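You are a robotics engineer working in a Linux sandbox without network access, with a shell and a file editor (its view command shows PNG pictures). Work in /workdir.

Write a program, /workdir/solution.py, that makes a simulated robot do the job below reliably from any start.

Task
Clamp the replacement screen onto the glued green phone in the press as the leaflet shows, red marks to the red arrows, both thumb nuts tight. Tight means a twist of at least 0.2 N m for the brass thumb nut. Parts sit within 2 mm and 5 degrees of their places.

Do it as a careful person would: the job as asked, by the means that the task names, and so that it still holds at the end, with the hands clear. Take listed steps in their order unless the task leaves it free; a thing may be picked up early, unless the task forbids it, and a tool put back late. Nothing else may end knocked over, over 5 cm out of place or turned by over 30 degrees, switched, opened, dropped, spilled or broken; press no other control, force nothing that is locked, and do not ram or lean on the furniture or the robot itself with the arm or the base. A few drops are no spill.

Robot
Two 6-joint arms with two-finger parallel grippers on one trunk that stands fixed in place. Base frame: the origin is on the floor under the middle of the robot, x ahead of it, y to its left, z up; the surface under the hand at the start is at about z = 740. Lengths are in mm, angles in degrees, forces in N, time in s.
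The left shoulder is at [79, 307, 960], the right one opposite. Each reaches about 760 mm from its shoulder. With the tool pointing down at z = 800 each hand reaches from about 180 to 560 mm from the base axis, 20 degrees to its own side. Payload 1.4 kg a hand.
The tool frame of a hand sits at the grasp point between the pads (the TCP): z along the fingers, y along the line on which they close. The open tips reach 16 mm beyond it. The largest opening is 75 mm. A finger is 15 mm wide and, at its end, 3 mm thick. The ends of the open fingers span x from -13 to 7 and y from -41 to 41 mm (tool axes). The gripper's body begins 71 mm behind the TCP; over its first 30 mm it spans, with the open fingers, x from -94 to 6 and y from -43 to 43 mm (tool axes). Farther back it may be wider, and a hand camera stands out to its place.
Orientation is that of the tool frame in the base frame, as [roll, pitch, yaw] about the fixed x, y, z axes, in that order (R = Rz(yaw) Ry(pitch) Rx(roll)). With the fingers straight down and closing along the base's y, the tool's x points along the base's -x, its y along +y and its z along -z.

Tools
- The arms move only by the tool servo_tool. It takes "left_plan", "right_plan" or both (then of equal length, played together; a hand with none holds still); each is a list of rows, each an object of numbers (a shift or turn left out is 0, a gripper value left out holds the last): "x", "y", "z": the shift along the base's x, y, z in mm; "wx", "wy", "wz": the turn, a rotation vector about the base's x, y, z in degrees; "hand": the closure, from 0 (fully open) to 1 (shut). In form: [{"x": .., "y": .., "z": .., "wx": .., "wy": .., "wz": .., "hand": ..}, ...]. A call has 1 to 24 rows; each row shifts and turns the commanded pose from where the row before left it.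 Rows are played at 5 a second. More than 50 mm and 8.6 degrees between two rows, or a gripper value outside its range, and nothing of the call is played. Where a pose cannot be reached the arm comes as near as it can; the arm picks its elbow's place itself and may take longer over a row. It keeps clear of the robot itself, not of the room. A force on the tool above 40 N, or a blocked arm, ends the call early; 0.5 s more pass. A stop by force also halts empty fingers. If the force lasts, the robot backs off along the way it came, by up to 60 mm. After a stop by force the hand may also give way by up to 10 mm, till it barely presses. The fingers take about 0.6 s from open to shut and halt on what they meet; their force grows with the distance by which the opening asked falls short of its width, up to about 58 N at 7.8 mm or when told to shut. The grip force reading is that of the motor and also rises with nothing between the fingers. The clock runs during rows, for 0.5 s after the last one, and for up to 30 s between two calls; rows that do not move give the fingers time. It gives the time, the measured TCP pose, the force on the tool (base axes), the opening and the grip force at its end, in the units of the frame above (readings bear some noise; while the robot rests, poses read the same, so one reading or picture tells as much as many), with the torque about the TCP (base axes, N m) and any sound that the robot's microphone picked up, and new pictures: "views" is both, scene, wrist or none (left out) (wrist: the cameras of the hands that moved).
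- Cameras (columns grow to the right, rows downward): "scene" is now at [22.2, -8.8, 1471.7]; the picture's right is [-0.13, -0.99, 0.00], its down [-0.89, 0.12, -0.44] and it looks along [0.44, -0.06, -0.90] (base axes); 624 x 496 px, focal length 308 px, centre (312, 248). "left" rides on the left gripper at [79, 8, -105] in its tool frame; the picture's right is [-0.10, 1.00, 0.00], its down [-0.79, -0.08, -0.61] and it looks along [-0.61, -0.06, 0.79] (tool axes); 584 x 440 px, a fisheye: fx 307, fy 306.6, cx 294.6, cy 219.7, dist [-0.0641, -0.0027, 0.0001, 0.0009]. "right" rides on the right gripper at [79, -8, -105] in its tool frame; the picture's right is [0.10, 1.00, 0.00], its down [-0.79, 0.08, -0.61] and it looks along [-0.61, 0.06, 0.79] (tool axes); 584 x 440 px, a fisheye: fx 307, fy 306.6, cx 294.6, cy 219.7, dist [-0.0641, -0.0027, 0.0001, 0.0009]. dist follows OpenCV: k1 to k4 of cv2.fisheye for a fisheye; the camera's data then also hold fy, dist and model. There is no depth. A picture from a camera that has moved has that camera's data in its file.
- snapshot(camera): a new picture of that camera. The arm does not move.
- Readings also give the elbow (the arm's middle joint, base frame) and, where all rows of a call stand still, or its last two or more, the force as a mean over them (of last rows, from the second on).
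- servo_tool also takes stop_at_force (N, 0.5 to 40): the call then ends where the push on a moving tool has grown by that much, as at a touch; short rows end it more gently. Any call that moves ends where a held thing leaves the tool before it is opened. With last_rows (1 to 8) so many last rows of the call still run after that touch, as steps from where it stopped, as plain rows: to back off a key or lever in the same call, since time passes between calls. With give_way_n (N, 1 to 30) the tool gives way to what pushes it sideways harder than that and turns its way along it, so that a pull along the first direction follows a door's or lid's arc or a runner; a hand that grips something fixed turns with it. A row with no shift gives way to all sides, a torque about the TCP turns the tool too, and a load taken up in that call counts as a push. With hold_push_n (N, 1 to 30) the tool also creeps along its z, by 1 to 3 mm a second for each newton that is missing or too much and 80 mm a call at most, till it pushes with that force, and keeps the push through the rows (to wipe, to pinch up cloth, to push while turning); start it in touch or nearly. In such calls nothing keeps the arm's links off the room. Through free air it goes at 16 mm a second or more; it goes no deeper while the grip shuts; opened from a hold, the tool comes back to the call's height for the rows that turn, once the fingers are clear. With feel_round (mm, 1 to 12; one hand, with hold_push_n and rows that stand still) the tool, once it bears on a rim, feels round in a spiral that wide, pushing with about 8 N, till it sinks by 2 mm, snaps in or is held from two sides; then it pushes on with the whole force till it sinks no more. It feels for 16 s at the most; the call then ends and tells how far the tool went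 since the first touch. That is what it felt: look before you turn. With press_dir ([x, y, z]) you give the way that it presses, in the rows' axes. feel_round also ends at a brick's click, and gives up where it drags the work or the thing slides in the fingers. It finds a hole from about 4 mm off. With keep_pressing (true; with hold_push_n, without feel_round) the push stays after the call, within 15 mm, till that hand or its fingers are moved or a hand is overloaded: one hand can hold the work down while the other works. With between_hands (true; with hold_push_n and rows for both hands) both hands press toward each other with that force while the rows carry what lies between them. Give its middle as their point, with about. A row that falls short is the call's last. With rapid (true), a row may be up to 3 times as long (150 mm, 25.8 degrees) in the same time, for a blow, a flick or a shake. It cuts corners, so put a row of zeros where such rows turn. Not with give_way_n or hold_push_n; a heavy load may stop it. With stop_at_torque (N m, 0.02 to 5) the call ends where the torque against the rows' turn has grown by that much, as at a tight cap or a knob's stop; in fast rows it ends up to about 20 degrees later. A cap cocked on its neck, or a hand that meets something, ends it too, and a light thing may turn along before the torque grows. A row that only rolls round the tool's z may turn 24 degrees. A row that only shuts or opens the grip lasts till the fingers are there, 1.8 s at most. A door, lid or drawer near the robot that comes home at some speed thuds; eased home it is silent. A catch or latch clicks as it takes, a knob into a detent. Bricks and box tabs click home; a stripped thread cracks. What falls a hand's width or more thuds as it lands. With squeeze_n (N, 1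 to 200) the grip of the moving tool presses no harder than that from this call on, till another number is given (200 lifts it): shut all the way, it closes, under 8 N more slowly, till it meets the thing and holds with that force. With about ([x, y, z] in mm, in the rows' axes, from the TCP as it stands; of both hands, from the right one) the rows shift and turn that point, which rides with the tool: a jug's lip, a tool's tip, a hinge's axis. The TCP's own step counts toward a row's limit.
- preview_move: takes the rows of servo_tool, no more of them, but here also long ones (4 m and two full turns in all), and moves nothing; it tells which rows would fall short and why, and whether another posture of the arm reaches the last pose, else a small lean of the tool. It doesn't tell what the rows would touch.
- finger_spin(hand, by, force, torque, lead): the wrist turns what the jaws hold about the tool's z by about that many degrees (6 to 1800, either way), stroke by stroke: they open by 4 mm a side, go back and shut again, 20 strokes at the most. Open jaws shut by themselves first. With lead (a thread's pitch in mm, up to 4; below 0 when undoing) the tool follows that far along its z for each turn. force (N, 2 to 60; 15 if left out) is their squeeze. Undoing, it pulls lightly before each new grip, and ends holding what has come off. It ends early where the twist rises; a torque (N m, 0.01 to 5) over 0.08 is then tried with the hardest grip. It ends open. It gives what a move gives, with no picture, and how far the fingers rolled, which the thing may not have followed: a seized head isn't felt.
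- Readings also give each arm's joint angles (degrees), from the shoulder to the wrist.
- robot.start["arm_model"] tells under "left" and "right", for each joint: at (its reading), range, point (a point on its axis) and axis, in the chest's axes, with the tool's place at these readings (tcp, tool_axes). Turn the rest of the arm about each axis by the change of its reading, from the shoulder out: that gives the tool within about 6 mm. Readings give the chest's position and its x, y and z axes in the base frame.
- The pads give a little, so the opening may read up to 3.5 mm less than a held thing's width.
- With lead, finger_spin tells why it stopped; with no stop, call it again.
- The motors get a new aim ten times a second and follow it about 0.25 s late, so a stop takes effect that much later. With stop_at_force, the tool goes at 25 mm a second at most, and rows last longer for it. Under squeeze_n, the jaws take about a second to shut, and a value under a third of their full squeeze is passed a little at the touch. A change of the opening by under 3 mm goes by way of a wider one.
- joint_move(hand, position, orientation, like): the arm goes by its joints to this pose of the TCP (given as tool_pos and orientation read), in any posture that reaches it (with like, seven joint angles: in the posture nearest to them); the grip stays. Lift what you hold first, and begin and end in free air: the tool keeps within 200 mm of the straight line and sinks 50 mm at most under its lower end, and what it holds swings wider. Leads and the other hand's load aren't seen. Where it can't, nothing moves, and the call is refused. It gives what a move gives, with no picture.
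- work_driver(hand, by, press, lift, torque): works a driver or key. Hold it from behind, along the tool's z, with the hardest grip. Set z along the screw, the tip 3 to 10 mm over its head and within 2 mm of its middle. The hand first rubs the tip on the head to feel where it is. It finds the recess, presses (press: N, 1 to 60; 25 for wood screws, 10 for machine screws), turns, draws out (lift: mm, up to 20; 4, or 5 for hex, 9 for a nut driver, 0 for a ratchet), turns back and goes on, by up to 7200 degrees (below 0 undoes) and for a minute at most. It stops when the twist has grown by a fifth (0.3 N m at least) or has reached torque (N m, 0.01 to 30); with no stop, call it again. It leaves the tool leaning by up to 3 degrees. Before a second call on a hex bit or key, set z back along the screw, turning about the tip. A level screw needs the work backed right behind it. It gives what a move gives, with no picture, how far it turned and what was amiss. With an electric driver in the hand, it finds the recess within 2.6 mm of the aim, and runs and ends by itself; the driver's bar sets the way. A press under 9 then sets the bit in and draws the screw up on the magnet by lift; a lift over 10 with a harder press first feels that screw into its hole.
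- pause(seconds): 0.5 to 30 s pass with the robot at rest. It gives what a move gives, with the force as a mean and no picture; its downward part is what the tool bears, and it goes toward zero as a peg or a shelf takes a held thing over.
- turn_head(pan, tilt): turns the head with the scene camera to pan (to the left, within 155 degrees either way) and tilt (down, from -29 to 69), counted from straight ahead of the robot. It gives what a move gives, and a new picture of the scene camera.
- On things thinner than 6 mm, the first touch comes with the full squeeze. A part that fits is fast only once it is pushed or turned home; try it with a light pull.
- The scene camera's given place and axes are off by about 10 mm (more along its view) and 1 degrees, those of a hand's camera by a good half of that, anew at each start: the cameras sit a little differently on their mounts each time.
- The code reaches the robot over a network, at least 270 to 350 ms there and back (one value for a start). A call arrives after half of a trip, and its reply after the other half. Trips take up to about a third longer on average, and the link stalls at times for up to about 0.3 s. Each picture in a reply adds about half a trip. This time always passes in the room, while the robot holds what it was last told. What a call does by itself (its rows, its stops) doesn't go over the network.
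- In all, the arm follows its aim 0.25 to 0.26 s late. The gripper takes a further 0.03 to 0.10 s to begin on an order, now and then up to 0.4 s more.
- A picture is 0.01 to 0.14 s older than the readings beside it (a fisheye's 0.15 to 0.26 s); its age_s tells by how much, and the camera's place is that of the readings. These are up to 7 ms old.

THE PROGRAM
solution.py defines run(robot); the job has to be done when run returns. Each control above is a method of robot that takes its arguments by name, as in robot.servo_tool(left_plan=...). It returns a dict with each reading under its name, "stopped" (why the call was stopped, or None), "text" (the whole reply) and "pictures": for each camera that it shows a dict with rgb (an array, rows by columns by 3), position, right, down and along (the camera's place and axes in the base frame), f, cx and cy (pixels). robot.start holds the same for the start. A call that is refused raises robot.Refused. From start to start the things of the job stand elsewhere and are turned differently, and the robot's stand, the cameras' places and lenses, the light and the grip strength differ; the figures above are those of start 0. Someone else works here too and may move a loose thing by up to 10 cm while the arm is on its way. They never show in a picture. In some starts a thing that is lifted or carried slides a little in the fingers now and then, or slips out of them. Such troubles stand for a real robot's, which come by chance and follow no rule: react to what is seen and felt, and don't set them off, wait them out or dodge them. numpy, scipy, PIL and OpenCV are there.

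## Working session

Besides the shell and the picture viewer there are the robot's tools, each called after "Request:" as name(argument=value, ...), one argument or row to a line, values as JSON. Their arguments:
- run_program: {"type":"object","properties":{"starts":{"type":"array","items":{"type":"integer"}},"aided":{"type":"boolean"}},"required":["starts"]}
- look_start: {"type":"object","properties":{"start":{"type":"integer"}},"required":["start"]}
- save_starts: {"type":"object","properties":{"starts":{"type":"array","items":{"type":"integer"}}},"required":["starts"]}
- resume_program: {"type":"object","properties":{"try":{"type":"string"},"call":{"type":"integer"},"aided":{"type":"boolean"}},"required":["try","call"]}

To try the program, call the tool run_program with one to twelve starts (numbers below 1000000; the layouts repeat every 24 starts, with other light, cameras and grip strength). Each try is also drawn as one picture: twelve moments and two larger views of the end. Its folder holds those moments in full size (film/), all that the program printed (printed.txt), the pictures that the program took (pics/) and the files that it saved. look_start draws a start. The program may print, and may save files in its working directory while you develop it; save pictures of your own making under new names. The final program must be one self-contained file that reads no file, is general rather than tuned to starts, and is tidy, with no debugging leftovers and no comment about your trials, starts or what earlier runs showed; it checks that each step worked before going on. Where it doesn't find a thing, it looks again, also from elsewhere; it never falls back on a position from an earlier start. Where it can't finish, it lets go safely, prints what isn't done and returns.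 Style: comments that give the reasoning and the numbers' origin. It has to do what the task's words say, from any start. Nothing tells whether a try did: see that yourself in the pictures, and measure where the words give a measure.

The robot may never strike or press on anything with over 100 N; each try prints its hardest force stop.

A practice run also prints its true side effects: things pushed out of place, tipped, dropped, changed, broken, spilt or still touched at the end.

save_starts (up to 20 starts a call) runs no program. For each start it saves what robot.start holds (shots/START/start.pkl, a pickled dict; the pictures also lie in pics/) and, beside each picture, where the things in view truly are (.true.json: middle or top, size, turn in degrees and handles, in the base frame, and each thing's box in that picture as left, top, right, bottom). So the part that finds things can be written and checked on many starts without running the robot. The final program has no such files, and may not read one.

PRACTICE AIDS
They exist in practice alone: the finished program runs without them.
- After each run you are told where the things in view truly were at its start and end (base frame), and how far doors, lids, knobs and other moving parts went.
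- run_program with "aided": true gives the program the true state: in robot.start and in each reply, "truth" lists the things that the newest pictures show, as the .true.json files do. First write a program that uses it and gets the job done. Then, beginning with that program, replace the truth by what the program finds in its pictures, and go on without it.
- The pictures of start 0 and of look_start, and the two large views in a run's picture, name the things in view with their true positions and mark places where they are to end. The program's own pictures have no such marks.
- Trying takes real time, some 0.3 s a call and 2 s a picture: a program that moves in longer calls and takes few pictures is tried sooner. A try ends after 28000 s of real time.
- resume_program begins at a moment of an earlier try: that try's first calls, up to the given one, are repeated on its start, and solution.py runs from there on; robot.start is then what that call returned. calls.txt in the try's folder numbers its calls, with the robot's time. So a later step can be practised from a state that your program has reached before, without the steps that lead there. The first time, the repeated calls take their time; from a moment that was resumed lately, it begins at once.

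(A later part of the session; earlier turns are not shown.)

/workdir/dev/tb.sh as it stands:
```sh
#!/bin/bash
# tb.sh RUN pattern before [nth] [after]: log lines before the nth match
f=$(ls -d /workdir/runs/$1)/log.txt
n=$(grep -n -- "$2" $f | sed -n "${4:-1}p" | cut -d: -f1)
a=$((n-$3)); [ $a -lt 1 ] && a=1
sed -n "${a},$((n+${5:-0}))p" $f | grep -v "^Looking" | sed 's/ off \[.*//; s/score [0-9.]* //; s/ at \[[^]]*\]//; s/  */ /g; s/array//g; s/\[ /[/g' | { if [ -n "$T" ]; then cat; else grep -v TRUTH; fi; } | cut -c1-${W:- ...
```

```bash
cd /workdir && cat dev/dbg.py dev/mkstate.py dev/lib.py; ls runs/035_start5 | head -50; grep -h TROUBLE runs/035_start*/log.txt | cut -c1-200
```

```text
# ---- development hooks
import pickle
np.set_printoptions(precision=2,suppress=True,linewidth=170)
_ORDER=[];_LOG=[];_N=[0]
def _note(self,arm,picture,shape,guess,fit,score):
    print(f'  see#{picture.n} {arm.name[0]} {shape.name} score {score:.2f} share {fit.share:.2f} hits {fit.hits:.0f} at',to_step(arm.camera@fit.seen),'vs guess',to_step(inv(guess)@arm.camera@fit.seen),'off',arm.offsets)
    _LOG.append(dict(n=picture.n,arm=arm.name,shape=shape.name,seen=fit.seen,info=fit.information,joints=arm.joints,mount=arm.mount,opening=arm.opening,guess=guess,camera=arm.camera,share=fit.share))
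    pickle.dump(_LOG,open('log.pkl','wb'))
Job.note=_note
_pic=Body.picture
def _picture(self,camera):
    p=_pic(self,camera);p.n=_N[0];return p
Body.picture=_picture
class Spy:
    def __init__(s,r):
        s._r=r;s.last={};s.start=r.start;s.Refused=r.Refused
        if not {'left','right'}<=set(r.start.get('pictures') or {}):
            s.start=s.pause(seconds=.5);s.start['pictures']={c:s.snapshot(camera=c)['pictures'][c] for c in ('left','right')}
    def __getattr__(s,k):
        f=getattr(s._r,k)
        def g(**kw):
            _N[0]+=1;r=f(**kw);s.last={**getattr(s,'last',{}),**r}
            if r.get('pictures'): _ORDER.extend([_N[0]]*len(r['pictures']));pickle.dump(_ORDER,open('order.pkl','wb'))
            extra=[l for l in r.get('text','').split('\n') if l and not l.startswith(('left_','right_','clock','chest','head pan')) and 'joints allow' not in l]
            if k!='snapshot' and (extra or r.get('stopped')): print(f'  !call {_N[0]} {k}',r.get('stopped'),extra)
            return r
        return g
_settle=Body.settle
def _st(self,arm,tool,*a,**k):
    n=_N[0];_settle(self,arm,tool,*a,**k)
    print(f'  settle in {_N[0]-n} calls, to call {_N[0]}',np.r_[arm.tips[:3,3]-carry(tool,FINGERTIP),to_step(arm.tool@inv(tool))[3:]])
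Body.settle=_st
def tr(j,tag=''):
    T=j.robot.last.get('truth') or []
    if T: print('  TRUTH',tag,'; '.join('%s %s %d t%d'%(t['name'].split()[-1] if 'board' not in t['name'] else t['name'][:5],','.join('%d'%v for v in t['centre']),t['yaw'],t['tilt']) for t in T if 'leaflet' not in t['name']))
def save(j,name):
    pickle.dump(dict(arms=[(a.belief,a.doubt,a.mount,a.anchor) for a in j.arms],places={k.name:v for k,v in j.places.items()},stack={k.name:v for k,v in j.stack.items()},pulled={k.name:v for k,v in j.pulled.items()},nuts=j.nuts,on_stud={a.name:v for a,v in j.on_stud.items()},home=j.home,friction={a.name:v for a,v in j.friction.items()},clamped=j.clamped,loads=[(a.load and a.load.name,a.held,a.taken_from) for a in j.arms]),open(name+'.pkl','wb'))
def restore(j,S):
    SH={v.name:v for v in globals().values() if isinstance(v,Shape)}
    for a,s in zip(j.arms,S['arms']): a.belief,a.doubt,a.mount,a.anchor=s;j.retake_aim(a)
    for k in ('places','stack','pulled'): setattr(j,k,{SH[n]:v for n,v in S[k].items()})
    j.friction.update({getattr(j,n):v for n,v in S.get('friction',{}).items()});j.clamped=S.get('clamped',False)
    for a,s in zip(j.arms,S.get('loads',[])): a.load,a.held,a.taken_from=SH.get(s[0]),s[1],s[2]
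    j.nuts,j.home=S['nuts'],S['home'];j.on_stud={getattr(j,n):S['on_stud'][n] for n in S['on_stud']}
def _wrap(name):
    f=getattr(Job,name)
    def g(self,*a,**k):
        print('==',name,[getattr(x,'name',None) or (x[:3,3].round().tolist() if hasattr(x,'shape') and x.shape==(4,4) else x) for x in a],'call',_N[0],'t',getattr(self.robot,'last',{}).get('clock'))
        if name in ('lay','put_nut_on','clamp','tidy_up','free_hands') and self.home is not None: save(self,'s%d'%_N[0])
        try: return f(self,*a,**k)
        finally: tr(self,name)
    setattr(Job,name,g)
for _k in ('orient','survey','slide_press','slide_board','shelve_nut','pick_nut','pick_part','place_part','inspect','put_nut_on','spin_nut','tighten_nut','tidy_up','set_down','lay','clamp','free_hands'): _wrap(_k)
def logged(body):
    def run(robot):
        import sys,traceback
        out=sys.stdout;sys.stdout=open('log.txt','w',buffering=1);msg='ok'
        try: body(Spy(robot))
        except Exception as e: traceback.print_exc(file=sys.stdout);msg='FAIL '+repr(e)[:200]
        sys.stdout=out;print(msg)
    return run
import sys,base64
print('import base64\nSTATE=pickle.loads(base64.b64decode(%r))'%base64.b64encode(open(sys.argv[1],'rb').read()))
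import glob,pickle,json,sys
for f in sorted(glob.glob('/workdir/src/[1-8]*.py')): exec(compile(open(f).read(),f,'exec'))
from kin import truth
np.set_printoptions(precision=2,suppress=True,linewidth=170)
PRESSXY={0:(465,-20),1:(565,-20),2:(465,-120),3:(515,30),4:(565,30),5:(515,30),6:(515,80),7:(465,30),8:(515,-120),9:(615,-120),10:(465,-120),11:(515,-70),12:(515,30),13:(515,80),14:(515,-20),15:(515,-70),16:(515,-20),17:(515,-120),18:(515,-20),19:(515,30),20:(515,30),21:(515,-70),22:(515,-70),23:(565,30)}
def draw(pic,items,sc=2,crop=None):
    im=cv2.resize(pic.rgb[:,:,::-1].astype('u1'),None,fx=sc,fy=sc,interpolation=cv2.INTER_CUBIC)
    for shape,seen in items:
        for p in pic.pixels(carry(seen,pic.edges_of(shape,seen)[0])):
            cv2.circle(im,tuple(int(v) for v in ((p+.5)*sc-.5)*16),14,(255,0,255),-1,cv2.LINE_AA,4)
    if crop: im=im[crop[1]*sc:crop[3]*sc,crop[0]*sc:crop[2]*sc]
    return im
def tile(ims,cols,name='a'):
    ims=list(ims)
    while len(ims)%cols: ims.append(ims[0]*0)
    cv2.imwrite(f'/workdir/view/{name}.png',np.vstack([np.hstack(ims[i:i+cols]) for i in range(0,len(ims),cols)]))
calls.txt
film
film.png
log.pkl
log.txt
order.pkl
pics
printed.txt
s113.pkl
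s122.pkl
s167.pkl
s251.pkl
s261.pkl
s269.pkl
s275.pkl
s295.pkl
s300.pkl
s321.pkl
s326.pkl
s337.pkl
s342.pkl
s353.pkl
s358.pkl
s368.pkl
s374.pkl
s395.pkl
s7.pkl
solution.py
TROUBLE call 156 a move ended early (stopped in row 17 (right hand): the held thing left the tool; the commanded pose is now the measured one) | work lay place_part misfit look play
TROUBLE call 169 a move ended early (stopped in row 13 (right hand): the held thing left the tool; the commanded pose is now the measured one) | work lay place_part misfit look play
TROUBLE call 147 a move ended early (stopped in row 18 (right hand): the held thing left the tool; the commanded pose is now the measured one) | work lay clear_way shelve_nut set_down _st settle play
TROUBLE call 171 the fingers have missed the rib of the black board | work lay slide_board
TROUBLE call 187 the fingers have missed the rib of the black board | work lay slide_board
TROUBLE call 203 the fingers have missed the rib of the black board | work lay slide_board
TROUBLE call 38 a move ended early (stopped in row 8 (left hand): the held thing left the tool; the commanded pose is now the measured one) | work lay place_part misfit look play
TROUBLE call 91 the fingers shut to 0 mm, not on the screen | work lay pick_part grasp
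TROUBLE call 217 the pad could not be lined up | work lay place_part
TROUBLE call 277 the press is not where it was expected | work lay place_part misfit see_press see
TROUBLE call 422 a nut would not go onto its stud | work put_nut_on slip_nut_on
TROUBLE call 533 a nut would not go onto its stud | work put_nut_on slip_nut_on
TROUBLE call 659 the nut is not where it was expected | work put_nut_on shelve_nut pick_nut see_nut see
TROUBLE call 662 a move ended early (stopped in row 6 (right hand): the force on the tool passed its limit at 40 N (the readings are from after the stop); the commanded pose is now the measured one) |
TROUBLE call 675 the fingers shut to 0 mm, not on the nut | work put_nut_on shelve_nut pick_nut grasp
TROUBLE call 679 the nut is nowhere to be seen | work orient survey
TROUBLE call 108 the phone could not be lined up | work lay place_part
TROUBLE call 550 a move ended early (out of reach) | work tidy_up slide_press look play
TROUBLE call 554 the plate's rim is not where it was expected | work orient see_press see
TROUBLE call 562 the plate's rim is not where it was expected | work tidy_up slide_press see_press see
TROUBLE call 570 the plate's rim is not where it was expected | work tidy_up slide_press see_press see
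TROUBLE call 126 the press is not where it was expected | work lay place_part misfit see_press see
TROUBLE call 145 a move ended early (stopped in row 14 (right hand): the held thing left the tool; the commanded pose is now the measured one) | work lay place_part misfit look play
TROUBLE call 164 the press is not where it was expected | work lay place_part misfit see_press see
TROUBLE call 228 the press is not where it was expected | work lay place_part misfit see_press see
TROUBLE call 170 a move ended early (stopped in row 13 (right hand): the held thing left the tool; the commanded pose is now the measured one) | work put_nut_on slip_nut_on look look play
TROUBLE call 175 a move ended early (out of reach) | work orient look play
TROUBLE call 180 the plate's rim is not where it was expected | work orient see_press see
TROUBLE call 300 a nut would not go onto its stud | work put_nut_on slip_nut_on
TROUBLE call 417 a nut would not go onto its stud | work put_nut_on slip_nut_on
TROUBLE call 632 the plate's rim is not where it was expected | work tidy_up slide_press see_press see
TROUBLE call 637 the plate's rim is not where it was expected | work orient see_press see
TROUBLE call 86 the fingers have missed the rib of the grey board | work lay slide_board
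TROUBLE call 102 the fingers have missed the rib of the grey board | work lay slide_board
TROUBLE call 118 the fingers have missed the rib of the grey board | work lay slide_board
TROUBLE call 50 a move ended early (stopped in row 19 (left hand): the held thing left the tool; the commanded pose is now the measured one) | work lay place_part misfit look play
TROUBLE call 113 the phone could not be lined up | work lay place_part
TROUBLE call 251 the screen could not be lined up | work lay place_part
TROUBLE call 269 the fingers shut to 0 mm, not on the screen | work lay pick_part grasp
TROUBLE call 295 the grey board is not where it was expected | work lay slide_board see
TROUBLE call 321 the grey board is not where it was expected | work lay slide_board see
TROUBLE call 337 a move ended early (stopped in row 1 (left hand): the force on the tool passed its limit at 40 N (the readings are from after the stop); the commanded pose is now the measured one) | 
TROUBLE call 353 a move ended early (stopped in row 1 (left hand): the force on the tool passed its limit at 40 N (the readings are from after the stop); the commanded pose is now the measured one) | 
TROUBLE call 368 the fingers have missed the rib of the grey board | work lay slide_board
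TROUBLE call 395 the grey board is not where it was expected | work lay slide_board see
TROUBLE call 141 a move ended early (stopped in row 2 (right hand): the arm was blocked (hand on something outside); the commanded pose is now the measured one) | work lay slide_board _st settle play
TROUBLE call 157 a move ended early (stopped in row 2 (right hand): the arm was blocked (hand on something outside); the commanded pose is now the measured one) | work lay slide_board _st settle play
TROUBLE call 172 the fingers have missed the rib of the black board | work lay slide_board
TROUBLE call 175 a move ended early (out of reach) | work free_hands play
TROUBLE call 190 the fingers have missed the rib of the black board | work lay slide_board
TROUBLE call 206 a move ended early (stopped in row 2 (right hand): the arm was blocked (hand on something outside); the commanded pose is now the measured one) | work lay slide_board _st settle play
TROUBLE call 86 a move ended early (stopped in row 14 (left hand): the held thing left the tool; the commanded pose is now the measured one) | work lay place_part misfit look play
TROUBLE call 95 the left hand cannot reach [493.  37. 832.] | work lay slide_board travel
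TROUBLE call 112 the fingers have missed the rib of the grey board | work lay slide_board
TROUBLE call 198 the screen could not be lined up | work lay place_part
TROUBLE call 198 the left hand cannot reach [496.  42. 832.] | work free_hands set_down travel
TROUBLE call 199 the left hand cannot reach [496.  42. 832.] | work free_hands set_down travel
TROUBLE call 200 the left hand cannot reach [496.  42. 832.] | work free_hands set_down travel
TROUBLE call 95 the left hand cannot reach [595. 221. 832.] | work lay slide_board travel
TROUBLE call 105 the left hand cannot reach [593. 210. 832.] | work lay slide_board travel
TROUBLE call 124 the fingers have missed the rib of the grey board | work lay slide_board
TROUBLE call 212 the screen could not be lined up | work lay place_part
TROUBLE call 225 the left hand cannot reach [584. 209. 832.] | work lay slide_board travel
TROUBLE call 235 the left hand cannot reach [585. 207. 832.] | work lay slide_board travel
TROUBLE call 249 the fingers shut to 0 mm, not on the screen | work lay pick_part grasp
TROUBLE call 259 the left hand cannot reach [591. 229. 832.] | work lay slide_board travel
TROUBLE call 269 the left hand cannot reach [592. 210. 832.] | work lay slide_board travel
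TROUBLE call 279 the left hand cannot reach [593. 210. 832.] | work lay slide_board travel
```

```bash
cd /workdir && cp -r src src_v4 && dev/tb.sh 035_start5 "screen could not" 75 1 2 | cut -c1-170
```

```text
 settle in 7 calls, to call 156 [2.43 -1.42 1.03 -0.5 -0.84 0.01]
 see#157 l phone share 0.91 hits 292 vs guess [0.03 -0.04 -0.03 0.03 0.33 0.09]
 see#157 l press share 0.97 hits 141 vs guess [0.55 0.14 0.55 0.07 -0.03 -0.06]
misfit [0.81 2.28 6.97 0.81 -0.13 0.16] 2.582011609611831 [2.7 -1.5 -0.8]
 settle in 4 calls, to call 161 [-0.26 0.13 0.97 0.18 -0.26 -0.01]
 see#162 l phone share 0.93 hits 298 vs guess [-0.05 -0.04 0.07 -0.07 0.03 -0.01]
 see#162 l press share 0.96 hits 137 vs guess [-0.19 -0.58 -0.34 -0.12 0.11 -0.04]
misfit [0.01 0.27 7.87 0.31 0.11 0.01] 0.2856980005687445 [-3.5 1.8 -1.1]
 settle in 1 calls, to call 163 [0.05 1.41 0.11 -0.05 -0.21 -0.02]
 see#164 l phone share 0.87 hits 280 vs guess [0.09 -0.04 0. -0.28 -0.19 0.08]
 see#164 l press share 0.95 hits 132 vs guess [-0.7 0.48 -0.47 -0.12 -0.14 0.17]
lowered [-0.6 -0.49 0.58 0.06 -0.11 -0.11] 0.724390024901524 [2.9 -1.6 3. ]
 settle in 1 calls, to call 165 [-1.08 -0.17 -0.19 -0.14 0.02 -0.24]
== inspect ['left', 'phone'] call 165 t 289.0
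 see#167 l press share 0.94 hits 188 vs guess [0.45 0.16 0.95 0.11 0.17 -0.18]
 see#167 l phone share 0.98 hits 326 vs guess [-0.53 -0.51 0.47 -0. -0.19 0.05]
RESULT phone [-0.53 -0.51 0.47 -0. -0.19 0.05]
== lay ['screen'] call 167 t 292.2
== pick_part ['left', 'screen', 8] call 167 t 292.2
 see#169 l screen share 0.93 hits 155 vs guess [-11.94 1.1 -2.43 -0.52 0.58 -2.07]
 see#171 l screen share 0.89 hits 142 vs guess [-0.16 -0.22 0.02 -0.19 0.26 0.2 ]
 settle in 4 calls, to call 175 [-1.75 -0.84 -0.44 -0.05 -0.06 -0.13]
== place_part ['left', 'screen'] call 176 t 308.2
 see#178 l screen share 0.99 hits 132 vs guess [1.08 0.11 0.3 -0.04 0.34 -0.49]
 see#178 l press share 0.97 hits 115 vs guess [1.94 0.24 2.34 -0.43 -0.6 -0.29]
 see#180 l screen's mark share 1.00 hits 56 vs guess [-0.01 0.22 0.01 -0.02 -0.01 0.24]
 see#180 l press share 0.97 hits 114 vs guess [-1.77 0.74 -0.35 -0.32 -0.23 0.25]
 settle in 7 calls, to call 187 [-1.02 0.28 0.68 0.52 0.26 0.13]
 see#188 l screen's mark share 1.00 hits 56 vs guess [-0.02 0.24 0.02 -0.02 0. 0.28]
 see#188 l press share 0.94 hits 127 vs guess [-0.51 0.59 -0.46 -0.06 -0.05 0.01]
misfit [0.31 -1.61 4.94 -0.21 0.57 0.12] 1.7585944486096157 [-3.1 0.9 4.4]
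 settle in 6 calls, to call 194 [-1.31 -0.21 0.71 0.5 0.2 0.23]
 see#195 l screen's mark share 1.00 hits 56 vs guess [-0.02 0.23 0.02 -0.02 -0. 0.27]
 see#195 l press share 0.94 hits 121 vs guess [-0.07 0.26 -0.37 0.01 -0.04 0.04]
misfit [0.37 -1.55 4.89 -0.23 0.53 0.19] 1.787963849199426 [-5.9 0.8 4.6]
 settle in 6 calls, to call 201 [-1.35 -0.59 0.74 0.43 0.14 0.38]
 see#202 l screen's mark share 1.00 hits 56 vs guess [-0.02 0.22 0.01 -0.02 -0.01 0.27]
 see#202 l press share 0.96 hits 123 vs guess [0.26 0.21 -0.28 0.08 -0.18 0.12]
misfit [0.45 -1.52 4.83 -0.22 0.61 0.26] 1.8498231672342325 [-4.9 0. 4.7]
 settle in 6 calls, to call 208 [-1.24 -0.16 0.92 0.36 0.13 0.22]
 see#209 l screen's mark share 1.00 hits 56 vs guess [-0.03 0.2 0.03 -0.03 0.01 0.25]
 see#209 l press share 0.94 hits 125 vs guess [-0.24 0.32 -0.1 0.1 -0.1 -0.04]
misfit [0.49 -1.53 4.83 -0.23 0.46 0.26] 1.8617352654608583 [-2.9 -1.6 7.5]
 settle in 6 calls, to call 215 [-1.18 -0.32 0.84 0.32 0.2 0.01]
 see#216 l screen's mark share 1.00 hits 56 vs guess [-0.03 0.22 0.02 -0.02 0. 0.27]
 see#216 l press share 0.94 hits 125 vs guess [-0.09 0.42 -0.27 0.06 0.02 -0.06]
misfit [0.47 -1.56 4.91 -0.27 0.3 0.08] 1.7026647663905263 [-7.3 0.3 6.9]
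 settle in 6 calls, to call 222 [-1.22 -0.32 0.87 0.66 -0.14 -0.13]
 see#223 l screen's mark share 1.00 hits 56 vs guess [-0.03 0.24 0.02 -0.03 0. 0.31]
 see#223 l press share 0.96 hits 126 vs guess [-0.03 0.36 -0.04 0.23 -0.01 0.07]
misfit [0.45 -1.54 4.72 -0.1 0.68 -0.2 ] 1.8070340658024275 [-5.4 -1. 6.6]
 settle in 6 calls, to call 229 [-1.15 -0.34 0.54 1.1 -0.61 0.17]
 see#230 l screen's mark share 1.00 hits 56 vs guess [-0.04 0.23 0.03 -0.03 0.02 0.31]
 see#230 l press share 0.96 hits 127 vs guess [-0.28 0.44 -0.14 0.1 0.11 -0.07]
misfit [0.74 -1.63 4.5 0.48 1. 0.24] 2.0289196664844256 [-9.8 1.8 6.5]
 settle in 6 calls, to call 236 [-1.21 -0.49 0.01 1.91 -1.36 0.69]
 see#237 l screen's mark share 1.00 hits 56 vs guess [-0.07 0.27 0.04 -0.04 0.02 0.34]
 see#237 l press share 0.97 hits 124 vs guess [-0.25 0.35 -0.18 0.1 0.09 0.11]
misfit [0.95 -1.69 4.01 1.23 1.85 0.58] 2.5115827848845798 [-10.8 1.3 7.7]
 settle in 6 calls, to call 243 [-1.23 -0.43 -0.12 2.62 -1.92 1.1 ]
 see#244 l screen's mark share 1.00 hits 56 vs guess [-0.45 0.41 -0.1 0.02 -0.2 0.43]
 see#244 l screen share 0.88 hits 119 vs guess [-0.14 0.07 0.11 0. -1.1 -0.05]
 see#244 l press share 0.98 hits 124 vs guess [-0.22 0.33 -0.04 0.19 0.16 0.08]
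misfit [0.78 -1.77 3.88 1.7 1.39 0.96] 2.9180651589394366 [-10.4 0.9 5.8]
 settle in 6 calls, to call 250 [-1.32 0.11 -0.05 2.17 -2.3 -0.18]
 see#251 l screen's mark share 1.00 hits 56 vs guess [-0.49 0.46 -0.12 0.04 -0.21 0.43]
 see#251 l screen share 0.94 hits 126 vs guess [0.12 0.04 -0.45 -0.12 -1.49 0.1 ]
 see#251 l press share 0.97 hits 125 vs guess [-0.13 0.18 0.17 0.24 0.2 -0.06]
misfit [0.34 -1.71 3.15 1.9 0.52 -0.05] 1.7859459276853349 [-8.2 -3. 8. ]
TROUBLE call 251 the screen could not be lined up | work lay place_part
== free_hands [] call 251 t 400.1
```

```bash
cd /workdir && T=1 dev/tb.sh 035_start8 "screen could not" 100 1 2 | cut -c1-190
```

```text
== free_hands [] call 86 t 151.4
 TRUTH free_hands phone 428,-33,758 -87 t0; screen 500,49,750 -65 t10; pad 450,-442,756 -82 t0; plate 538,-430,757 -82 t0; nut 335,-89,747 -75 t0; nut 632,-384,747 -91 t0; black 454,-441,747
== orient [] call 87 t 156.9
== survey [] call 87 t 156.9
 TRUTH survey phone 428,-33,758 -87 t0; screen 500,49,750 -65 t10; pad 450,-442,756 -82 t0; plate 538,-430,757 -82 t0; nut 335,-89,747 -75 t0; nut 632,-384,747 -91 t0; black 454,-441,747 -82
 see#90 l press share 0.84 hits 201 vs guess [-4.97 -2.99 -0.36 -0.11 0.09 -2.17]
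 see#91 r press share 0.85 hits 222 vs guess [-5.85 -0.49 -0.82 0.05 0.18 0.84]
 TRUTH orient phone 428,-33,758 -87 t0; screen 500,49,750 -65 t10; pad 450,-442,756 -82 t0; plate 538,-430,757 -82 t0; nut 335,-89,747 -75 t0; nut 632,-384,747 -91 t0; base 428,-33,765 -87 t
== lay ['screen'] call 91 t 168.1
== pick_part ['left', 'screen', 8] call 91 t 168.1
 see#93 l screen share 0.91 hits 147 vs guess [2.13 11.2 -2.33 -7.91 4.55 2.62]
 TRUTH pick_part phone 428,-33,758 -87 t0; screen 500,49,750 -65 t10; pad 450,-442,756 -82 t0; plate 538,-430,757 -82 t0; nut 335,-89,747 -75 t0; nut 632,-384,747 -91 t0; base 428,-33,765 -8
== slide_board ['grey board', [-35.0, 20.0, 0.0]] call 93 t 174.9
 see#95 l grey board share 0.91 hits 90 vs guess [-15.19 5.13 -0.03 -0.25 0.04 -1.22]
 TRUTH slide_board phone 428,-33,758 -87 t0; screen 500,49,750 -65 t10; pad 450,-442,756 -82 t0; plate 538,-430,757 -82 t0; nut 335,-89,747 -75 t0; nut 632,-384,747 -91 t0; grey 498,202,746 
 TRUTH lay phone 428,-33,758 -87 t0; screen 500,49,750 -65 t10; pad 450,-442,756 -82 t0; plate 538,-430,757 -82 t0; nut 335,-89,747 -75 t0; nut 632,-384,747 -91 t0; grey 498,202,746 -125 t0;
TROUBLE call 95 the left hand cannot reach [493. 37. 832.] | work lay slide_board travel
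== free_hands [] call 95 t 180.8
 TRUTH free_hands phone 428,-33,758 -87 t0; screen 500,49,750 -65 t10; pad 450,-442,756 -82 t0; plate 538,-430,757 -82 t0; nut 335,-89,747 -75 t0; nut 632,-384,747 -91 t0; black 454,-441,747
== orient [] call 97 t 187.7
== survey [] call 97 t 187.7
 TRUTH survey phone 428,-33,758 -87 t0; screen 500,49,750 -65 t10; pad 450,-442,756 -82 t0; plate 538,-430,757 -82 t0; nut 335,-89,747 -75 t0; nut 632,-384,747 -91 t0; black 454,-441,747 -82
 see#100 l press share 0.77 hits 199 vs guess [-1.88 -1.73 0.84 -0.04 0.1 -3.09]
 see#101 r press share 0.84 hits 210 vs guess [-1.12 -2.35 -0.18 -0.19 -0.23 0.47]
 TRUTH orient phone 428,-33,758 -87 t0; screen 500,49,750 -65 t10; pad 450,-442,756 -82 t0; plate 538,-430,757 -82 t0; nut 335,-89,747 -75 t0; nut 632,-384,747 -91 t0; base 428,-33,765 -87 t
== lay ['screen'] call 101 t 197.9
== pick_part ['left', 'screen', 8] call 101 t 197.9
 see#103 l screen share 0.93 hits 146 vs guess [1.82 10.62 -3.37 -7.67 4.44 1.79]
 TRUTH pick_part phone 428,-33,758 -87 t0; screen 500,49,750 -65 t10; pad 450,-442,756 -82 t0; plate 538,-430,757 -82 t0; nut 335,-89,747 -75 t0; nut 632,-384,747 -91 t0; base 428,-33,765 -8
== slide_board ['grey board', [-30.0, 17.0, 0.0]] call 103 t 205.7
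 see#105 l grey board share 0.89 hits 91 vs guess [-15.39 3.97 -0.36 -0.32 -0.12 -1.24]
 settle in 6 calls, to call 111 [-1.12 0.63 0.41 -0.2 -0.2 -0.32]
 TRUTH slide_board phone 428,-33,758 -87 t0; screen 502,54,745 -70 t4; pad 450,-442,756 -82 t0; plate 538,-430,757 -82 t0; nut 335,-89,747 -75 t0; nut 632,-384,747 -91 t0; base 428,-33,765 -
 TRUTH lay phone 428,-33,758 -87 t0; screen 502,54,745 -70 t4; pad 450,-442,756 -82 t0; plate 538,-430,757 -82 t0; nut 335,-89,747 -75 t0; nut 632,-384,747 -91 t0; base 428,-33,765 -87 t0; g
TROUBLE call 112 the fingers have missed the rib of the grey board | work lay slide_board
== free_hands [] call 112 t 226.9
 TRUTH free_hands phone 428,-33,758 -87 t0; screen 508,58,746 -71 t5; pad 450,-442,756 -82 t0; plate 538,-430,757 -82 t0; nut 335,-89,747 -75 t0; nut 632,-384,747 -91 t0; black 454,-441,747 
== orient [] call 113 t 232.6
== survey [] call 113 t 232.6
 TRUTH survey phone 428,-33,758 -87 t0; screen 508,58,746 -71 t5; pad 450,-442,756 -82 t0; plate 538,-430,757 -82 t0; nut 335,-89,747 -75 t0; nut 632,-384,747 -91 t0; black 454,-441,747 -82 
 see#116 l press share 0.79 hits 204 vs guess [-0.05 1.95 -0.31 -0.16 0.09 -2.9 ]
 see#117 r press share 0.86 hits 228 vs guess [-0.25 2.24 0.01 -0.31 0.01 0.42]
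 TRUTH orient phone 428,-33,758 -87 t0; screen 508,58,746 -71 t5; pad 450,-442,756 -82 t0; plate 538,-430,757 -82 t0; nut 335,-89,747 -75 t0; nut 632,-384,747 -91 t0; base 428,-33,765 -87 t0
== lay ['screen'] call 117 t 244.6
== pick_part ['left', 'screen', 8] call 117 t 244.6
 see#119 l screen share 0.96 hits 155 vs guess [0.47 10.55 -7.23 3.48 2.51 1.91]
 see#121 l screen share 0.97 hits 155 vs guess [2.09 -2.27 0.35 0.57 0.15 -0.11]
 settle in 7 calls, to call 128 [-0.99 1.44 10.39 1.18 1.25 -0.14]
 TRUTH pick_part phone 428,-33,758 -87 t0; screen 509,57,746 -71 t5; pad 450,-442,756 -82 t0; plate 538,-430,757 -82 t0; nut 335,-89,747 -75 t0; nut 632,-384,747 -91 t0; base 428,-33,765 -87
== place_part ['left', 'screen'] call 129 t 269.5
 see#131 l screen share 0.99 hits 148 vs guess [1.81 -0.01 -6.12 0.59 -5.14 0.08]
 see#131 l press share 0.91 hits 58 vs guess [2.05 2.79 3.74 -1.37 -1.45 -0.56]
 see#133 l screen's mark share 1.00 hits 56 vs guess [-0.08 0.3 0.02 -0.02 0.02 0.32]
 see#133 l press share 0.90 hits 91 vs guess [0.31 -0.22 0.22 0.29 0.26 -0.06]
 settle in 7 calls, to call 140 [-3.32 2.42 -6.44 0.72 0.63 -0.16]
 see#141 l screen's mark share 0.88 hits 49 vs guess [1.03 0.12 0.13 -0.05 0.2 0.29]
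 see#141 l screen share 0.94 hits 139 vs guess [0.91 -0.11 2.43 -1.81 -1.31 0. ]
 see#141 l press share 0.90 hits 103 vs guess [-0.58 0.14 -0.74 0. -0.21 0.17]
misfit [-1.01 -3.35 0.61 -2.41 -0.35 -0.3 ] 3.7952135149048196 [0.4 -1. 2.9]
 settle in 6 calls, to call 147 [0.79 0.64 0.46 0.45 0.18 -0.17]
 see#148 l screen's mark share 1.00 hits 56 vs guess [-0.21 0.25 -0.04 0.01 -0.08 0.12]
 see#148 l press share 0.90 hits 94 vs guess [0.04 0.32 -1.13 0.24 0.11 -0.08]
misfit [-0.65 0.57 5.44 -0.4 0.34 -0.1 ] 0.9377345505022089 [2.8 -2.3 -1.7]
 settle in 6 calls, to call 154 [2.28 -0.96 -1.97 -0.3 0.11 -0.15]
 see#155 l screen's mark share 1.00 hits 56 vs guess [-0.21 0.28 -0.05 0.01 -0.09 0.17]
 see#155 l press share 0.94 hits 102 vs guess [-1.71 -0.26 -0.43 -0.29 0.12 0.22]
misfit [2.74 2.45 2.25 0.16 -0.41 -0.38] 3.9532813552621486 [-3.8 3.2 0.7]
 settle in 5 calls, to call 160 [0.19 -0.12 -0.16 0.17 -0.02 0.03]
 see#161 l screen's mark share 1.00 hits 56 vs guess [-0.17 0.21 -0. 0. -0.02 0.13]
 see#161 l press share 0.90 hits 99 vs guess [1.93 1.21 0.62 0.1 -0.08 -0.14]
misfit [-1.77 -1.01 3.05 -0.08 0.26 0.17] 2.1363514674088155 [-4.3 3.8 5.1]
 settle in 6 calls, to call 167 [3.76 -4.11 4.03 -0.61 -0.9 -0.03]
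 see#168 l screen's mark share 1.00 hits 56 vs guess [-0.17 0.22 -0.01 0. -0.03 0.14]
 see#168 l press share 0.94 hits 89 vs guess [-2.48 -3.93 -2.06 -0.32 0.48 -0.1 ]
misfit [6.56 7.38 9.92 1.2 -1.14 0.07] 9.917970817344674 [-0.6 1.4 -0.4]
 settle in 6 calls, to call 174 [0.27 -1.95 -0.31 0.02 0.26 -0.08]
 see#175 l screen's mark share 1.00 hits 56 vs guess [-0.16 0.25 0.01 -0.01 0.01 0.19]
 see#175 l press share 0.92 hits 108 vs guess [3.29 2.76 2.24 0.35 -0.33 -0.1 ]
misfit [-1.28 -2.49 1.27 -0.61 0.36 0.03] 2.825684532662303 [-1.9 2.2 -0.1]
 settle in 2 calls, to call 177 [-0.3 0.33 -0.35 0.08 0.32 0.25]
 see#178 l screen's mark share 1.00 hits 56 vs guess [-0.15 0.21 0.02 -0.01 0.01 0.16]
 see#178 l press share 0.85 hits 99 vs guess [-1.07 1.98 0.75 0.31 -0.19 0.4 ]
misfit [0.74 -2.23 2.71 -0.62 0.28 -0.14] 2.49101659304697 [-1.8 0.5 -0.2]
 settle in 6 calls, to call 184 [11.39 -10.9 21.86 -2.81 -2.64 0.42]
 see#185 l screen's mark share 1.00 hits 56 vs guess [-0.09 0.17 0.07 -0.03 0.1 0.15]
 see#185 l press share 0.94 hits 65 vs guess [-2.39 -3.53 0.08 0.07 -0.09 -0.22]
misfit [13.7 14.31 25.21 2.43 -2.84 0.64] 20.20757949603484 [-0.5 0.9 -0.9]
 settle in 5 calls, to call 190 [0.14 0.07 -0.37 0.3 0.25 -0.06]
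 see#191 l screen's mark share 0.93 hits 52 vs guess [-0.24 0.31 -0.11 0.02 -0.19 -0.07]
 see#191 l screen share 0.95 hits 140 vs guess [-0.04 -0.06 0.69 1.44 -2.42 -0.2 ]
 see#191 l press share 0.91 hits 96 vs guess [2.49 1.04 0.37 0.06 -0.27 -0.05]
misfit [-2.53 -0.82 3.8 1.13 -1.84 -0.21] 2.7687006256932087 [0.7 0.2 4.8]
 settle in 6 calls, to call 197 [0.3 0.46 -0.23 -2.63 -0.95 -0.03]
 see#198 l screen's mark share 1.00 hits 56 vs guess [-0.07 0.23 0.04 -0.02 0.06 0.3 ]
 see#198 l press share 0.89 hits 91 vs guess [0.84 0.19 -0.47 -0.01 -0.28 0.14]
misfit [-1.38 0.09 3.77 0.83 -2.39 -0.17] 1.4394474747510553 [-2.2 2.5 4.2]
 TRUTH place_part phone 428,-33,758 -87 t0; screen 428,-32,764 -87 t2; pad 450,-442,756 -82 t0; plate 538,-430,757 -82 t0; nut 335,-89,747 -75 t0; nut 632,-384,747 -91 t0; base 428,-33,765 -
 TRUTH lay phone 428,-33,758 -87 t0; screen 428,-32,764 -87 t2; pad 450,-442,756 -82 t0; plate 538,-430,757 -82 t0; nut 335,-89,747 -75 t0; nut 632,-384,747 -91 t0; base 428,-33,765 -87 t0; 
TROUBLE call 198 the screen could not be lined up | work lay place_part
== free_hands [] call 198 t 357.1
```

```bash
cd /workdir && sed -n 150,156p runs/035_start5/calls.txt | cut -c1-400; grep -h "settle in" runs/035_start*/log.txt | awk '{print $3}' | sort | uniq -c; for s in 0 1 2 3 4 5 6 8 9 10 11 12; do echo -n "$s: "; grep -c "^misfit" runs/035_start$s/log.txt; done; dev/tb.sh 035_start11 "phone could not" 70 1 2 | grep -v see# | cut -c1-170
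```

```text
150 270.1 s servo_tool
151 271.4 s servo_tool
152 272.7 s servo_tool
153 273.9 s servo_tool
154 275.1 s servo_tool
155 276.4 s servo_tool
156 277.6 s servo_tool
     80 0
    101 1
     71 2
     44 3
     34 4
     21 5
     87 6
     98 7
      4 8
0: 13
1: 9
2: 10
3: 4
4: 9
5: 24
6: 7
8: 14
9: 13
10: 21
11: 17
12: 13
== slide_press [[450.0, -30.0, 754.0]] call 7 t 17.8
 settle in 1 calls, to call 12 [-0.13 -0.08 1.9 -0.11 0.02 0.12]
 settle in 0 calls, to call 12 [-0.41 0.18 1.57 -0.03 0.2 0.14]
drag [-68.5 32.5] [-8.13 3.86] [0.03 1.18] [([6.3, -4.4, 0.7]), ([6.4, 1.2, 0.8])] [1, 1]
drag [-68.5 32.5] [-16.32 7.6 ] [-1.99 0.79] [([7.4, -3.9, -0.7]), ([-0.2, -3.6, 0.5])] [1, 0]
drag [-68.5 32.5] [-24.44 11.47] [-7.34 3.81] [([9.3, -6. , -2.9]), ([8.1, -0.1, 2.4])] [0, 1]
drag [-68.5 32.5] [-32.59 15.3 ] [-18.51 9.71] [([9.2, -5. , -1.2]), ([9. , 0.2, 0.2])] [0, 1]
drag [-68.5 32.5] [-40.78 19.03] [-32.65 15.13] [([8.3, -6.3, -3.8]), ([2.6, -0.1, -6.6])] [0, 0]
drag [-68.5 32.5] [-48.88 22.95] [-43.5 20.45] [([6.9, -3.9, -1.8]), ([4.4, -1. , -0.3])] [0, 0]
drag [-68.5 32.5] [-56.99 26.86] [-50.14 22.93] [([7.4, -6.2, -1.1]), ([8.1, 0.3, 0.5])] [0, 0]
drag [-68.5 32.5] [-64.97 31.02] [-57.92 26.14] [([7.7, -5.4, -1. ]), ([6.7, -0.9, 0.5])] [0, 0]
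drag [-68.5 32.5] [-71.31 34.83] [-65.13 30.42] [([7.9, -6.3, -2.6]), ([9.1, 1.9, -0.8])] [0, 1]
drag [-68.5 32.5] [-73.34 36.08] [-67.77 31.37] [([7.6, -5. , -2.7]), ([7. , 1.1, -0.5])] [0, 1]
== pick_part ['left', 'phone', 8] call 27 t 57.4
 settle in 1 calls, to call 32 [-0.78 -0.72 -0.15 0.02 0.13 0. ]
== place_part ['left', 'phone'] call 33 t 73.6
 settle in 7 calls, to call 44 [-2.15 0.74 -2.82 0.5 0.61 0.03]
misfit [-0.63 -1.67 3.97 -0.28 0.56 0.02] 1.8021774643584894 [2.6 -1.3 0.3]
 settle in 6 calls, to call 51 [2.11 -1.3 3.37 -0.07 -0.23 0.01]
misfit [1.76 0.73 9.43 0.37 -0. 0.08] 1.937495242044398 [2.8 -1.3 -1.6]
 settle in 6 calls, to call 58 [-1.89 2.33 -3.36 0.79 0.95 0.27]
misfit [-0.67 -1.89 3.96 -0.87 0.41 0.01] 2.0063453183573188 [-3.3 3.3 -0.9]
 settle in 6 calls, to call 65 [-0.87 -0.05 -1.66 0.6 0.41 -0.03]
misfit [-1.61 -0.77 3.57 -0.42 0.33 0.19] 1.8799292660078675 [3.9 -3.9 -0.9]
 settle in 6 calls, to call 72 [-0.79 0.62 -1.41 0.29 0.41 -0.11]
misfit [-1.14 -1.19 3.42 -0.35 0.16 -0.23] 1.8361102202589517 [6. -6.3 -1.7]
 settle in 6 calls, to call 79 [4.37 -3.25 7.57 -0.67 -0.61 0.13]
misfit [4. 4.31 14.61 0.92 -0.64 0.14] 5.978448376670465 [-4.2 3.3 -1. ]
 settle in 6 calls, to call 86 [3.08 -2.29 3.95 -0.12 -0.35 0.12]
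misfit [2.5 3.23 11.95 0.42 -0.45 0.2 ] 4.253146106363817 [-5.8 4.3 -1.8]
 settle in 6 calls, to call 93 [-0.67 0.32 0.39 0.63 0.49 0.1 ]
misfit [-1.42 -0.73 6.27 -0.4 0.54 0.16] 1.6768807549417126 [-0.7 0.3 -0.9]
 settle in 6 calls, to call 100 [2.86 -3.65 4.94 -0.34 -0.24 -0.04]
misfit [2.45 2.2 10.81 0.01 -0.64 0.04] 3.3203849443174835 [3.5 -2.6 -0.6]
 settle in 6 calls, to call 107 [2.81 -3.06 12. -0.27 -0.3 0.13]
misfit [3.01 2.34 19.02 0.08 -0.01 0.43] 4.113121109077691 [-3.8 3.3 -1.4]
TROUBLE call 108 the phone could not be lined up | work lay place_part
== free_hands [] call 108 t 171.1
```

```bash
cd /workdir && T=1 dev/tb.sh 035_start10 "pad could not" 60 1 2 | cut -c1-170; T=1 dev/tb.sh 035_start9 "screen could not" 62 1 2 | grep -v "press share"| cut -c1-170
```

```text
 TRUTH place_part phone 404,-73,758 -90 t0; screen 405,-73,765 -90 t0; pad 429,-425,756 -90 t0; plate 517,-425,757 -90 t0; nut 266,-356,747 10 t0; nut 755,-369,747 40 t0;
== inspect ['left', 'screen'] call 127 t 263.1
 see#129 l press share 0.93 hits 168 vs guess [-0.08 0.79 0.18 0.07 0.11 -0. ]
 see#129 l screen's mark share 1.00 hits 56 vs guess [0.11 0.44 -0.02 0.01 -0.04 0.17]
RESULT screen [0.11 0.44 -0.02 0.01 -0.04 0.17]
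 TRUTH inspect phone 404,-73,758 -90 t0; screen 405,-73,760 -90 t0; pad 429,-425,756 -90 t0; plate 517,-425,757 -90 t0; nut 266,-356,747 10 t0; nut 755,-369,747 40 t0; ba
 TRUTH lay phone 404,-73,758 -90 t0; screen 405,-73,760 -90 t0; pad 429,-425,756 -90 t0; plate 517,-425,757 -90 t0; nut 266,-356,747 10 t0; nut 755,-369,747 40 t0; base 4
== lay ['pad'] call 129 t 266.3
== pick_part ['right', 'pad', 8] call 129 t 266.3
 see#132 r pad share 0.99 hits 95 vs guess [2.88 -3.79 -1.14 -0.89 -1.01 0.11]
 see#134 r pad share 0.97 hits 108 vs guess [0.74 -0.63 1.14 0.41 -0.81 -0.03]
 settle in 7 calls, to call 141 [0.17 1.04 -2.24 0.14 0.2 0.06]
 TRUTH pick_part phone 404,-73,758 -90 t0; screen 405,-73,760 -90 t0; pad 429,-425,756 -90 t0; plate 517,-425,757 -90 t0; nut 266,-356,747 10 t0; nut 755,-369,747 40 t0; 
== place_part ['right', 'pad'] call 142 t 291.5
 see#144 r pad share 0.98 hits 83 vs guess [-0.04 -0.01 1.39 -0.53 -0.21 0.1 ]
 see#144 r press share 1.00 hits 85 vs guess [-3.79 0.56 -1.81 1.89 -2.74 0.02]
 see#146 r pad share 0.98 hits 83 vs guess [-0.12 0.04 -0.14 0.61 -0.13 -0.19]
 see#146 r press share 0.92 hits 108 vs guess [-0.17 -0.32 0.48 -0.4 0.65 0.53]
 settle in 7 calls, to call 153 [0.86 0.17 0.91 0.07 -0.15 -0.05]
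 see#154 r pad share 0.97 hits 84 vs guess [-0.01 0.06 -0.02 0.1 0.01 -0.04]
 see#154 r press share 0.93 hits 114 vs guess [0.2 -0.64 -0.51 -0.56 0.5 -0.06]
misfit [-0.49 1.33 3.41 0.81 -0.42 -0.02] 1.4431777071919996 [-1.9 -1.2 4. ]
 settle in 6 calls, to call 160 [0.59 0.91 0.88 -0.09 -0.05 0.02]
 see#161 r pad share 0.97 hits 84 vs guess [-0.01 0.05 -0.01 -0.01 0. 0.01]
 see#161 r press share 0.95 hits 112 vs guess [-0.54 -0.85 -0.36 -0.53 0.36 0.1 ]
misfit [-0.48 1.31 3.24 0.57 -0.45 -0.07] 1.4558350497792927 [2. 0.5 5. ]
 settle in 6 calls, to call 167 [0.68 0.2 0.94 -0.2 0.01 0.05]
 see#168 r pad share 0.97 hits 84 vs guess [-0.01 0.06 -0.01 0. 0. -0.01]
 see#168 r press share 0.96 hits 117 vs guess [0.16 -0.75 -0.25 -0.51 0.15 0.1 ]
misfit [-0.42 1.3 3.2 0.49 -0.35 -0.06] 1.4284951675834958 [2.2 0.7 4.4]
 settle in 6 calls, to call 174 [0.75 0.53 1.03 -0.1 0.1 0.02]
 see#175 r pad share 0.98 hits 85 vs guess [-0.01 0.06 -0. -0.03 -0. 0.01]
 see#175 r press share 0.94 hits 114 vs guess [-0.12 -0.63 -0.14 -0.48 0.14 -0.13]
misfit [-0.45 1.27 3.18 0.35 -0.24 0.16] 1.5028024422248751 [4. 2. 6.]
 settle in 6 calls, to call 181 [1.9 0.91 0.88 0.45 0.08 -0.01]
 see#182 r pad share 0.97 hits 84 vs guess [0. 0.06 0. 0.04 0. -0.01]
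 see#182 r press share 0.92 hits 108 vs guess [-0.35 0.57 -0.34 -0.22 0.2 0.04]
misfit [-0.5 1.31 3.22 0.2 0.26 -0.07] 1.467671194032178 [3.2 -0.4 6.7]
 settle in 6 calls, to call 188 [0.64 0.18 0.99 0.5 0.29 0.17]
 see#189 r pad share 0.97 hits 83 vs guess [0.01 0.04 0.03 -0.03 -0.01 0.05]
 see#189 r press share 0.93 hits 109 vs guess [0.26 -0.67 -0.33 -0.44 0.1 -0.05]
misfit [-0.37 1.21 3.35 0.13 0.39 0.27] 1.5355866549978026 [1.6 0.6 6.1]
 settle in 6 calls, to call 195 [1.4 0.57 0.84 0.01 -0.37 0.04]
 see#196 r pad share 0.97 hits 84 vs guess [-0.02 0.06 -0.05 -0.02 0.03 -0.03]
 see#196 r press share 0.93 hits 112 vs guess [-0.1 0.2 -0.4 -0.35 0.08 0.05]
misfit [-0.47 1.09 3.21 0.7 -0.06 -0.04] 1.2279799386067918 [2.5 0.4 6.8]
 settle in 6 calls, to call 202 [0.78 0.31 0.92 0.11 -0.31 0.03]
 see#203 r pad share 0.97 hits 84 vs guess [-0.02 0.05 -0.02 0.01 0.01 0.01]
 see#203 r press share 0.94 hits 113 vs guess [0.05 -0.42 -0.24 -0.36 0.08 0.1 ]
misfit [-0.36 1.06 3.15 0.68 0.03 -0.07] 1.1859888606787237 [2.7 -0.1 7.3]
 settle in 6 calls, to call 209 [0.64 0.29 0.81 0.09 -0.2 0.14]
 see#210 r pad share 0.96 hits 82 vs guess [0.02 0.04 0.03 -0.06 -0.02 0.05]
 see#210 r press share 0.94 hits 112 vs guess [0.11 -0.49 -0.36 -0.38 0.02 -0.07]
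misfit [-0.35 0.99 3.2 0.52 0.06 0.27] 1.312826529631537 [3.1 0.1 6.5]
 settle in 6 calls, to call 216 [0.86 0.4 0.84 0.13 -0.09 0.14]
 see#217 r pad share 0.96 hits 82 vs guess [-0.01 0.02 -0.01 0.03 0.03 0.03]
 see#217 r press share 0.96 hits 111 vs guess [-0.14 -0.2 -0.34 -0.39 0.06 -0.02]
misfit [-0.24 0.93 3.18 0.52 0.09 0.19] 1.1549729831680502 [4.9 1.6 7.4]
 TRUTH place_part phone 404,-73,758 -90 t0; screen 404,-72,760 -90 t0; pad 406,-73,768 -89 t0; plate 517,-425,757 -90 t0; nut 266,-356,747 10 t0; nut 755,-369,747 40 t0; 
 TRUTH lay phone 404,-73,758 -90 t0; screen 404,-72,760 -90 t0; pad 406,-73,768 -89 t0; plate 517,-425,757 -90 t0; nut 266,-356,747 10 t0; nut 755,-369,747 40 t0; base 40
TROUBLE call 217 the pad could not be lined up | work lay place_part
== free_hands [] call 217 t 396.2
== free_hands [] call 124 t 241.7
 TRUTH free_hands phone 439,-44,758 -88 t0; screen 581,208,754 -68 t0; pad 570,-375,756 -97 t0; plate 657,-385,757 -97 t0; nut 490,-364,753 13 t0; nut 529,-462,753 -40 t0
== orient [] call 126 t 250.2
== survey [] call 126 t 250.2
 TRUTH survey phone 439,-44,758 -88 t0; screen 581,208,754 -68 t0; pad 570,-375,756 -97 t0; plate 657,-385,757 -97 t0; nut 490,-364,753 13 t0; nut 529,-462,753 -40 t0; bl
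 TRUTH orient phone 439,-44,758 -88 t0; screen 581,208,754 -68 t0; pad 570,-375,756 -97 t0; plate 657,-385,757 -97 t0; nut 490,-364,753 13 t0; nut 529,-462,753 -40 t0; ba
== lay ['screen'] call 130 t 261.9
== pick_part ['left', 'screen', 8] call 130 t 261.9
 see#132 l screen share 0.78 hits 126 vs guess [3.17 13.89 -0.26 0.08 0.24 -1.08]
 see#134 l screen share 0.95 hits 150 vs guess [2.45 -1.2 0.11 0.25 0.17 -0.15]
 settle in 4 calls, to call 138 [-0.88 -0.22 -0.47 0.35 0.14 0.15]
 TRUTH pick_part phone 439,-44,758 -88 t0; screen 582,209,754 -68 t0; pad 570,-375,756 -97 t0; plate 657,-385,757 -97 t0; nut 490,-364,753 13 t0; nut 529,-462,753 -40 t0;
== place_part ['left', 'screen'] call 139 t 281.7
 see#141 l screen share 1.00 hits 136 vs guess [-0.11 0.15 -0.28 0.31 -0.04 -0.03]
 see#143 l screen's mark share 1.00 hits 56 vs guess [-0. 0.39 -0.02 -0.02 -0.05 0.38]
 settle in 7 calls, to call 150 [-0.58 0.32 0.84 0.43 0.23 -0. ]
 see#151 l screen's mark share 1.00 hits 56 vs guess [0.01 0.34 -0.01 -0.02 -0.04 0.34]
misfit [0.27 -1.8 5.05 -0.15 0.51 -0.18] 1.998702929760009 [0.7 -1.5 4.2]
 settle in 6 calls, to call 157 [-0.05 -0.04 -0.52 0.51 0. 0.04]
 see#158 l screen's mark share 1.00 hits 56 vs guess [0. 0.32 -0.02 -0.02 -0.05 0.32]
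misfit [-1.13 1.5 3.32 0.07 0.58 0.11] 1.9796744920537146 [2.9 -2.3 3.5]
 settle in 5 calls, to call 163 [0.3 0.05 -0.66 0.35 0.35 0.01]
 see#164 l screen's mark share 1.00 hits 56 vs guess [0.02 0.34 -0.03 -0.02 -0.08 0.36]
misfit [-1.06 1.44 3.37 -0.1 0.62 0.11] 1.8836839277644404 [0.1 0.4 3.1]
 settle in 6 calls, to call 170 [1.58 1.18 0.29 0.28 0.22 0.24]
 see#171 l screen's mark share 1.00 hits 56 vs guess [-0. 0.34 -0.01 -0.02 -0.04 0.34]
misfit [-1.22 1.51 3.43 -0.28 0.37 0.29] 2.1811546671696758 [1.7 -1.3 -0.9]
 settle in 6 calls, to call 177 [0.85 0.54 -0.89 0.18 0.33 0.01]
 see#178 l screen's mark share 1.00 hits 56 vs guess [-0. 0.34 -0.01 -0.02 -0.05 0.35]
misfit [-1.13 1.42 3.36 -0.01 0.43 0.04] 1.8457343121078298 [2. -0.2 3.2]
 settle in 6 calls, to call 184 [1.67 1.23 0.49 0.39 -0.07 0.19]
 see#185 l screen's mark share 1.00 hits 56 vs guess [-0.01 0.35 -0.01 -0.03 -0.04 0.35]
misfit [-1.05 1.4 3.55 0.16 0.53 0.16] 1.885610891627779 [4.3 -2.8 -0.6]
 settle in 6 calls, to call 191 [0.66 0.25 0.81 0.2 0.1 -0.1 ]
 see#192 l screen's mark share 1.00 hits 56 vs guess [0. 0.37 -0.03 -0.02 -0.08 0.4 ]
misfit [-0.43 1.18 4.33 0.19 0.36 -0.06] 1.308894720975746 [3.2 -0.9 -1.2]
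 settle in 6 calls, to call 198 [1.01 -0.51 0.35 -0.39 0.41 0.1 ]
 see#199 l screen's mark share 1.00 hits 56 vs guess [-0. 0.29 -0.01 -0.02 -0.04 0.3 ]
misfit [0.27 1.26 3.81 -0.18 -0.21 0.07] 1.3619099240330224 [5.4 -2.4 -0.5]
 settle in 6 calls, to call 205 [1.46 -0.26 -0.55 0.22 -0.16 -0.11]
 see#206 l screen's mark share 1.00 hits 56 vs guess [0. 0.31 -0.02 -0.02 -0.06 0.34]
misfit [0.81 1.34 3.75 0.41 0.29 -0.07] 1.6278719553605425 [0.7 1.6 0.6]
 settle in 5 calls, to call 211 [0.31 -0.11 -0.53 0.43 0.08 -0.39]
 see#212 l screen's mark share 1.00 hits 56 vs guess [-0.01 0.32 -0.01 -0.02 -0.04 0.32]
misfit [0.94 1.31 3.66 0.38 0.29 -0.29] 1.8713351511804073 [0.3 2.8 -0.6]
 TRUTH place_part phone 438,-44,758 -88 t0; screen 440,-45,764 -88 t1; pad 570,-375,756 -97 t0; plate 657,-385,757 -97 t0; nut 490,-364,753 13 t0; nut 529,-462,753 -40 t0
 TRUTH lay phone 438,-44,758 -88 t0; screen 440,-45,764 -88 t1; pad 570,-375,756 -97 t0; plate 657,-385,757 -97 t0; nut 490,-364,753 13 t0; nut 529,-462,753 -40 t0; base 
TROUBLE call 212 the screen could not be lined up | work lay place_part
== free_hands [] call 212 t 368.4
```

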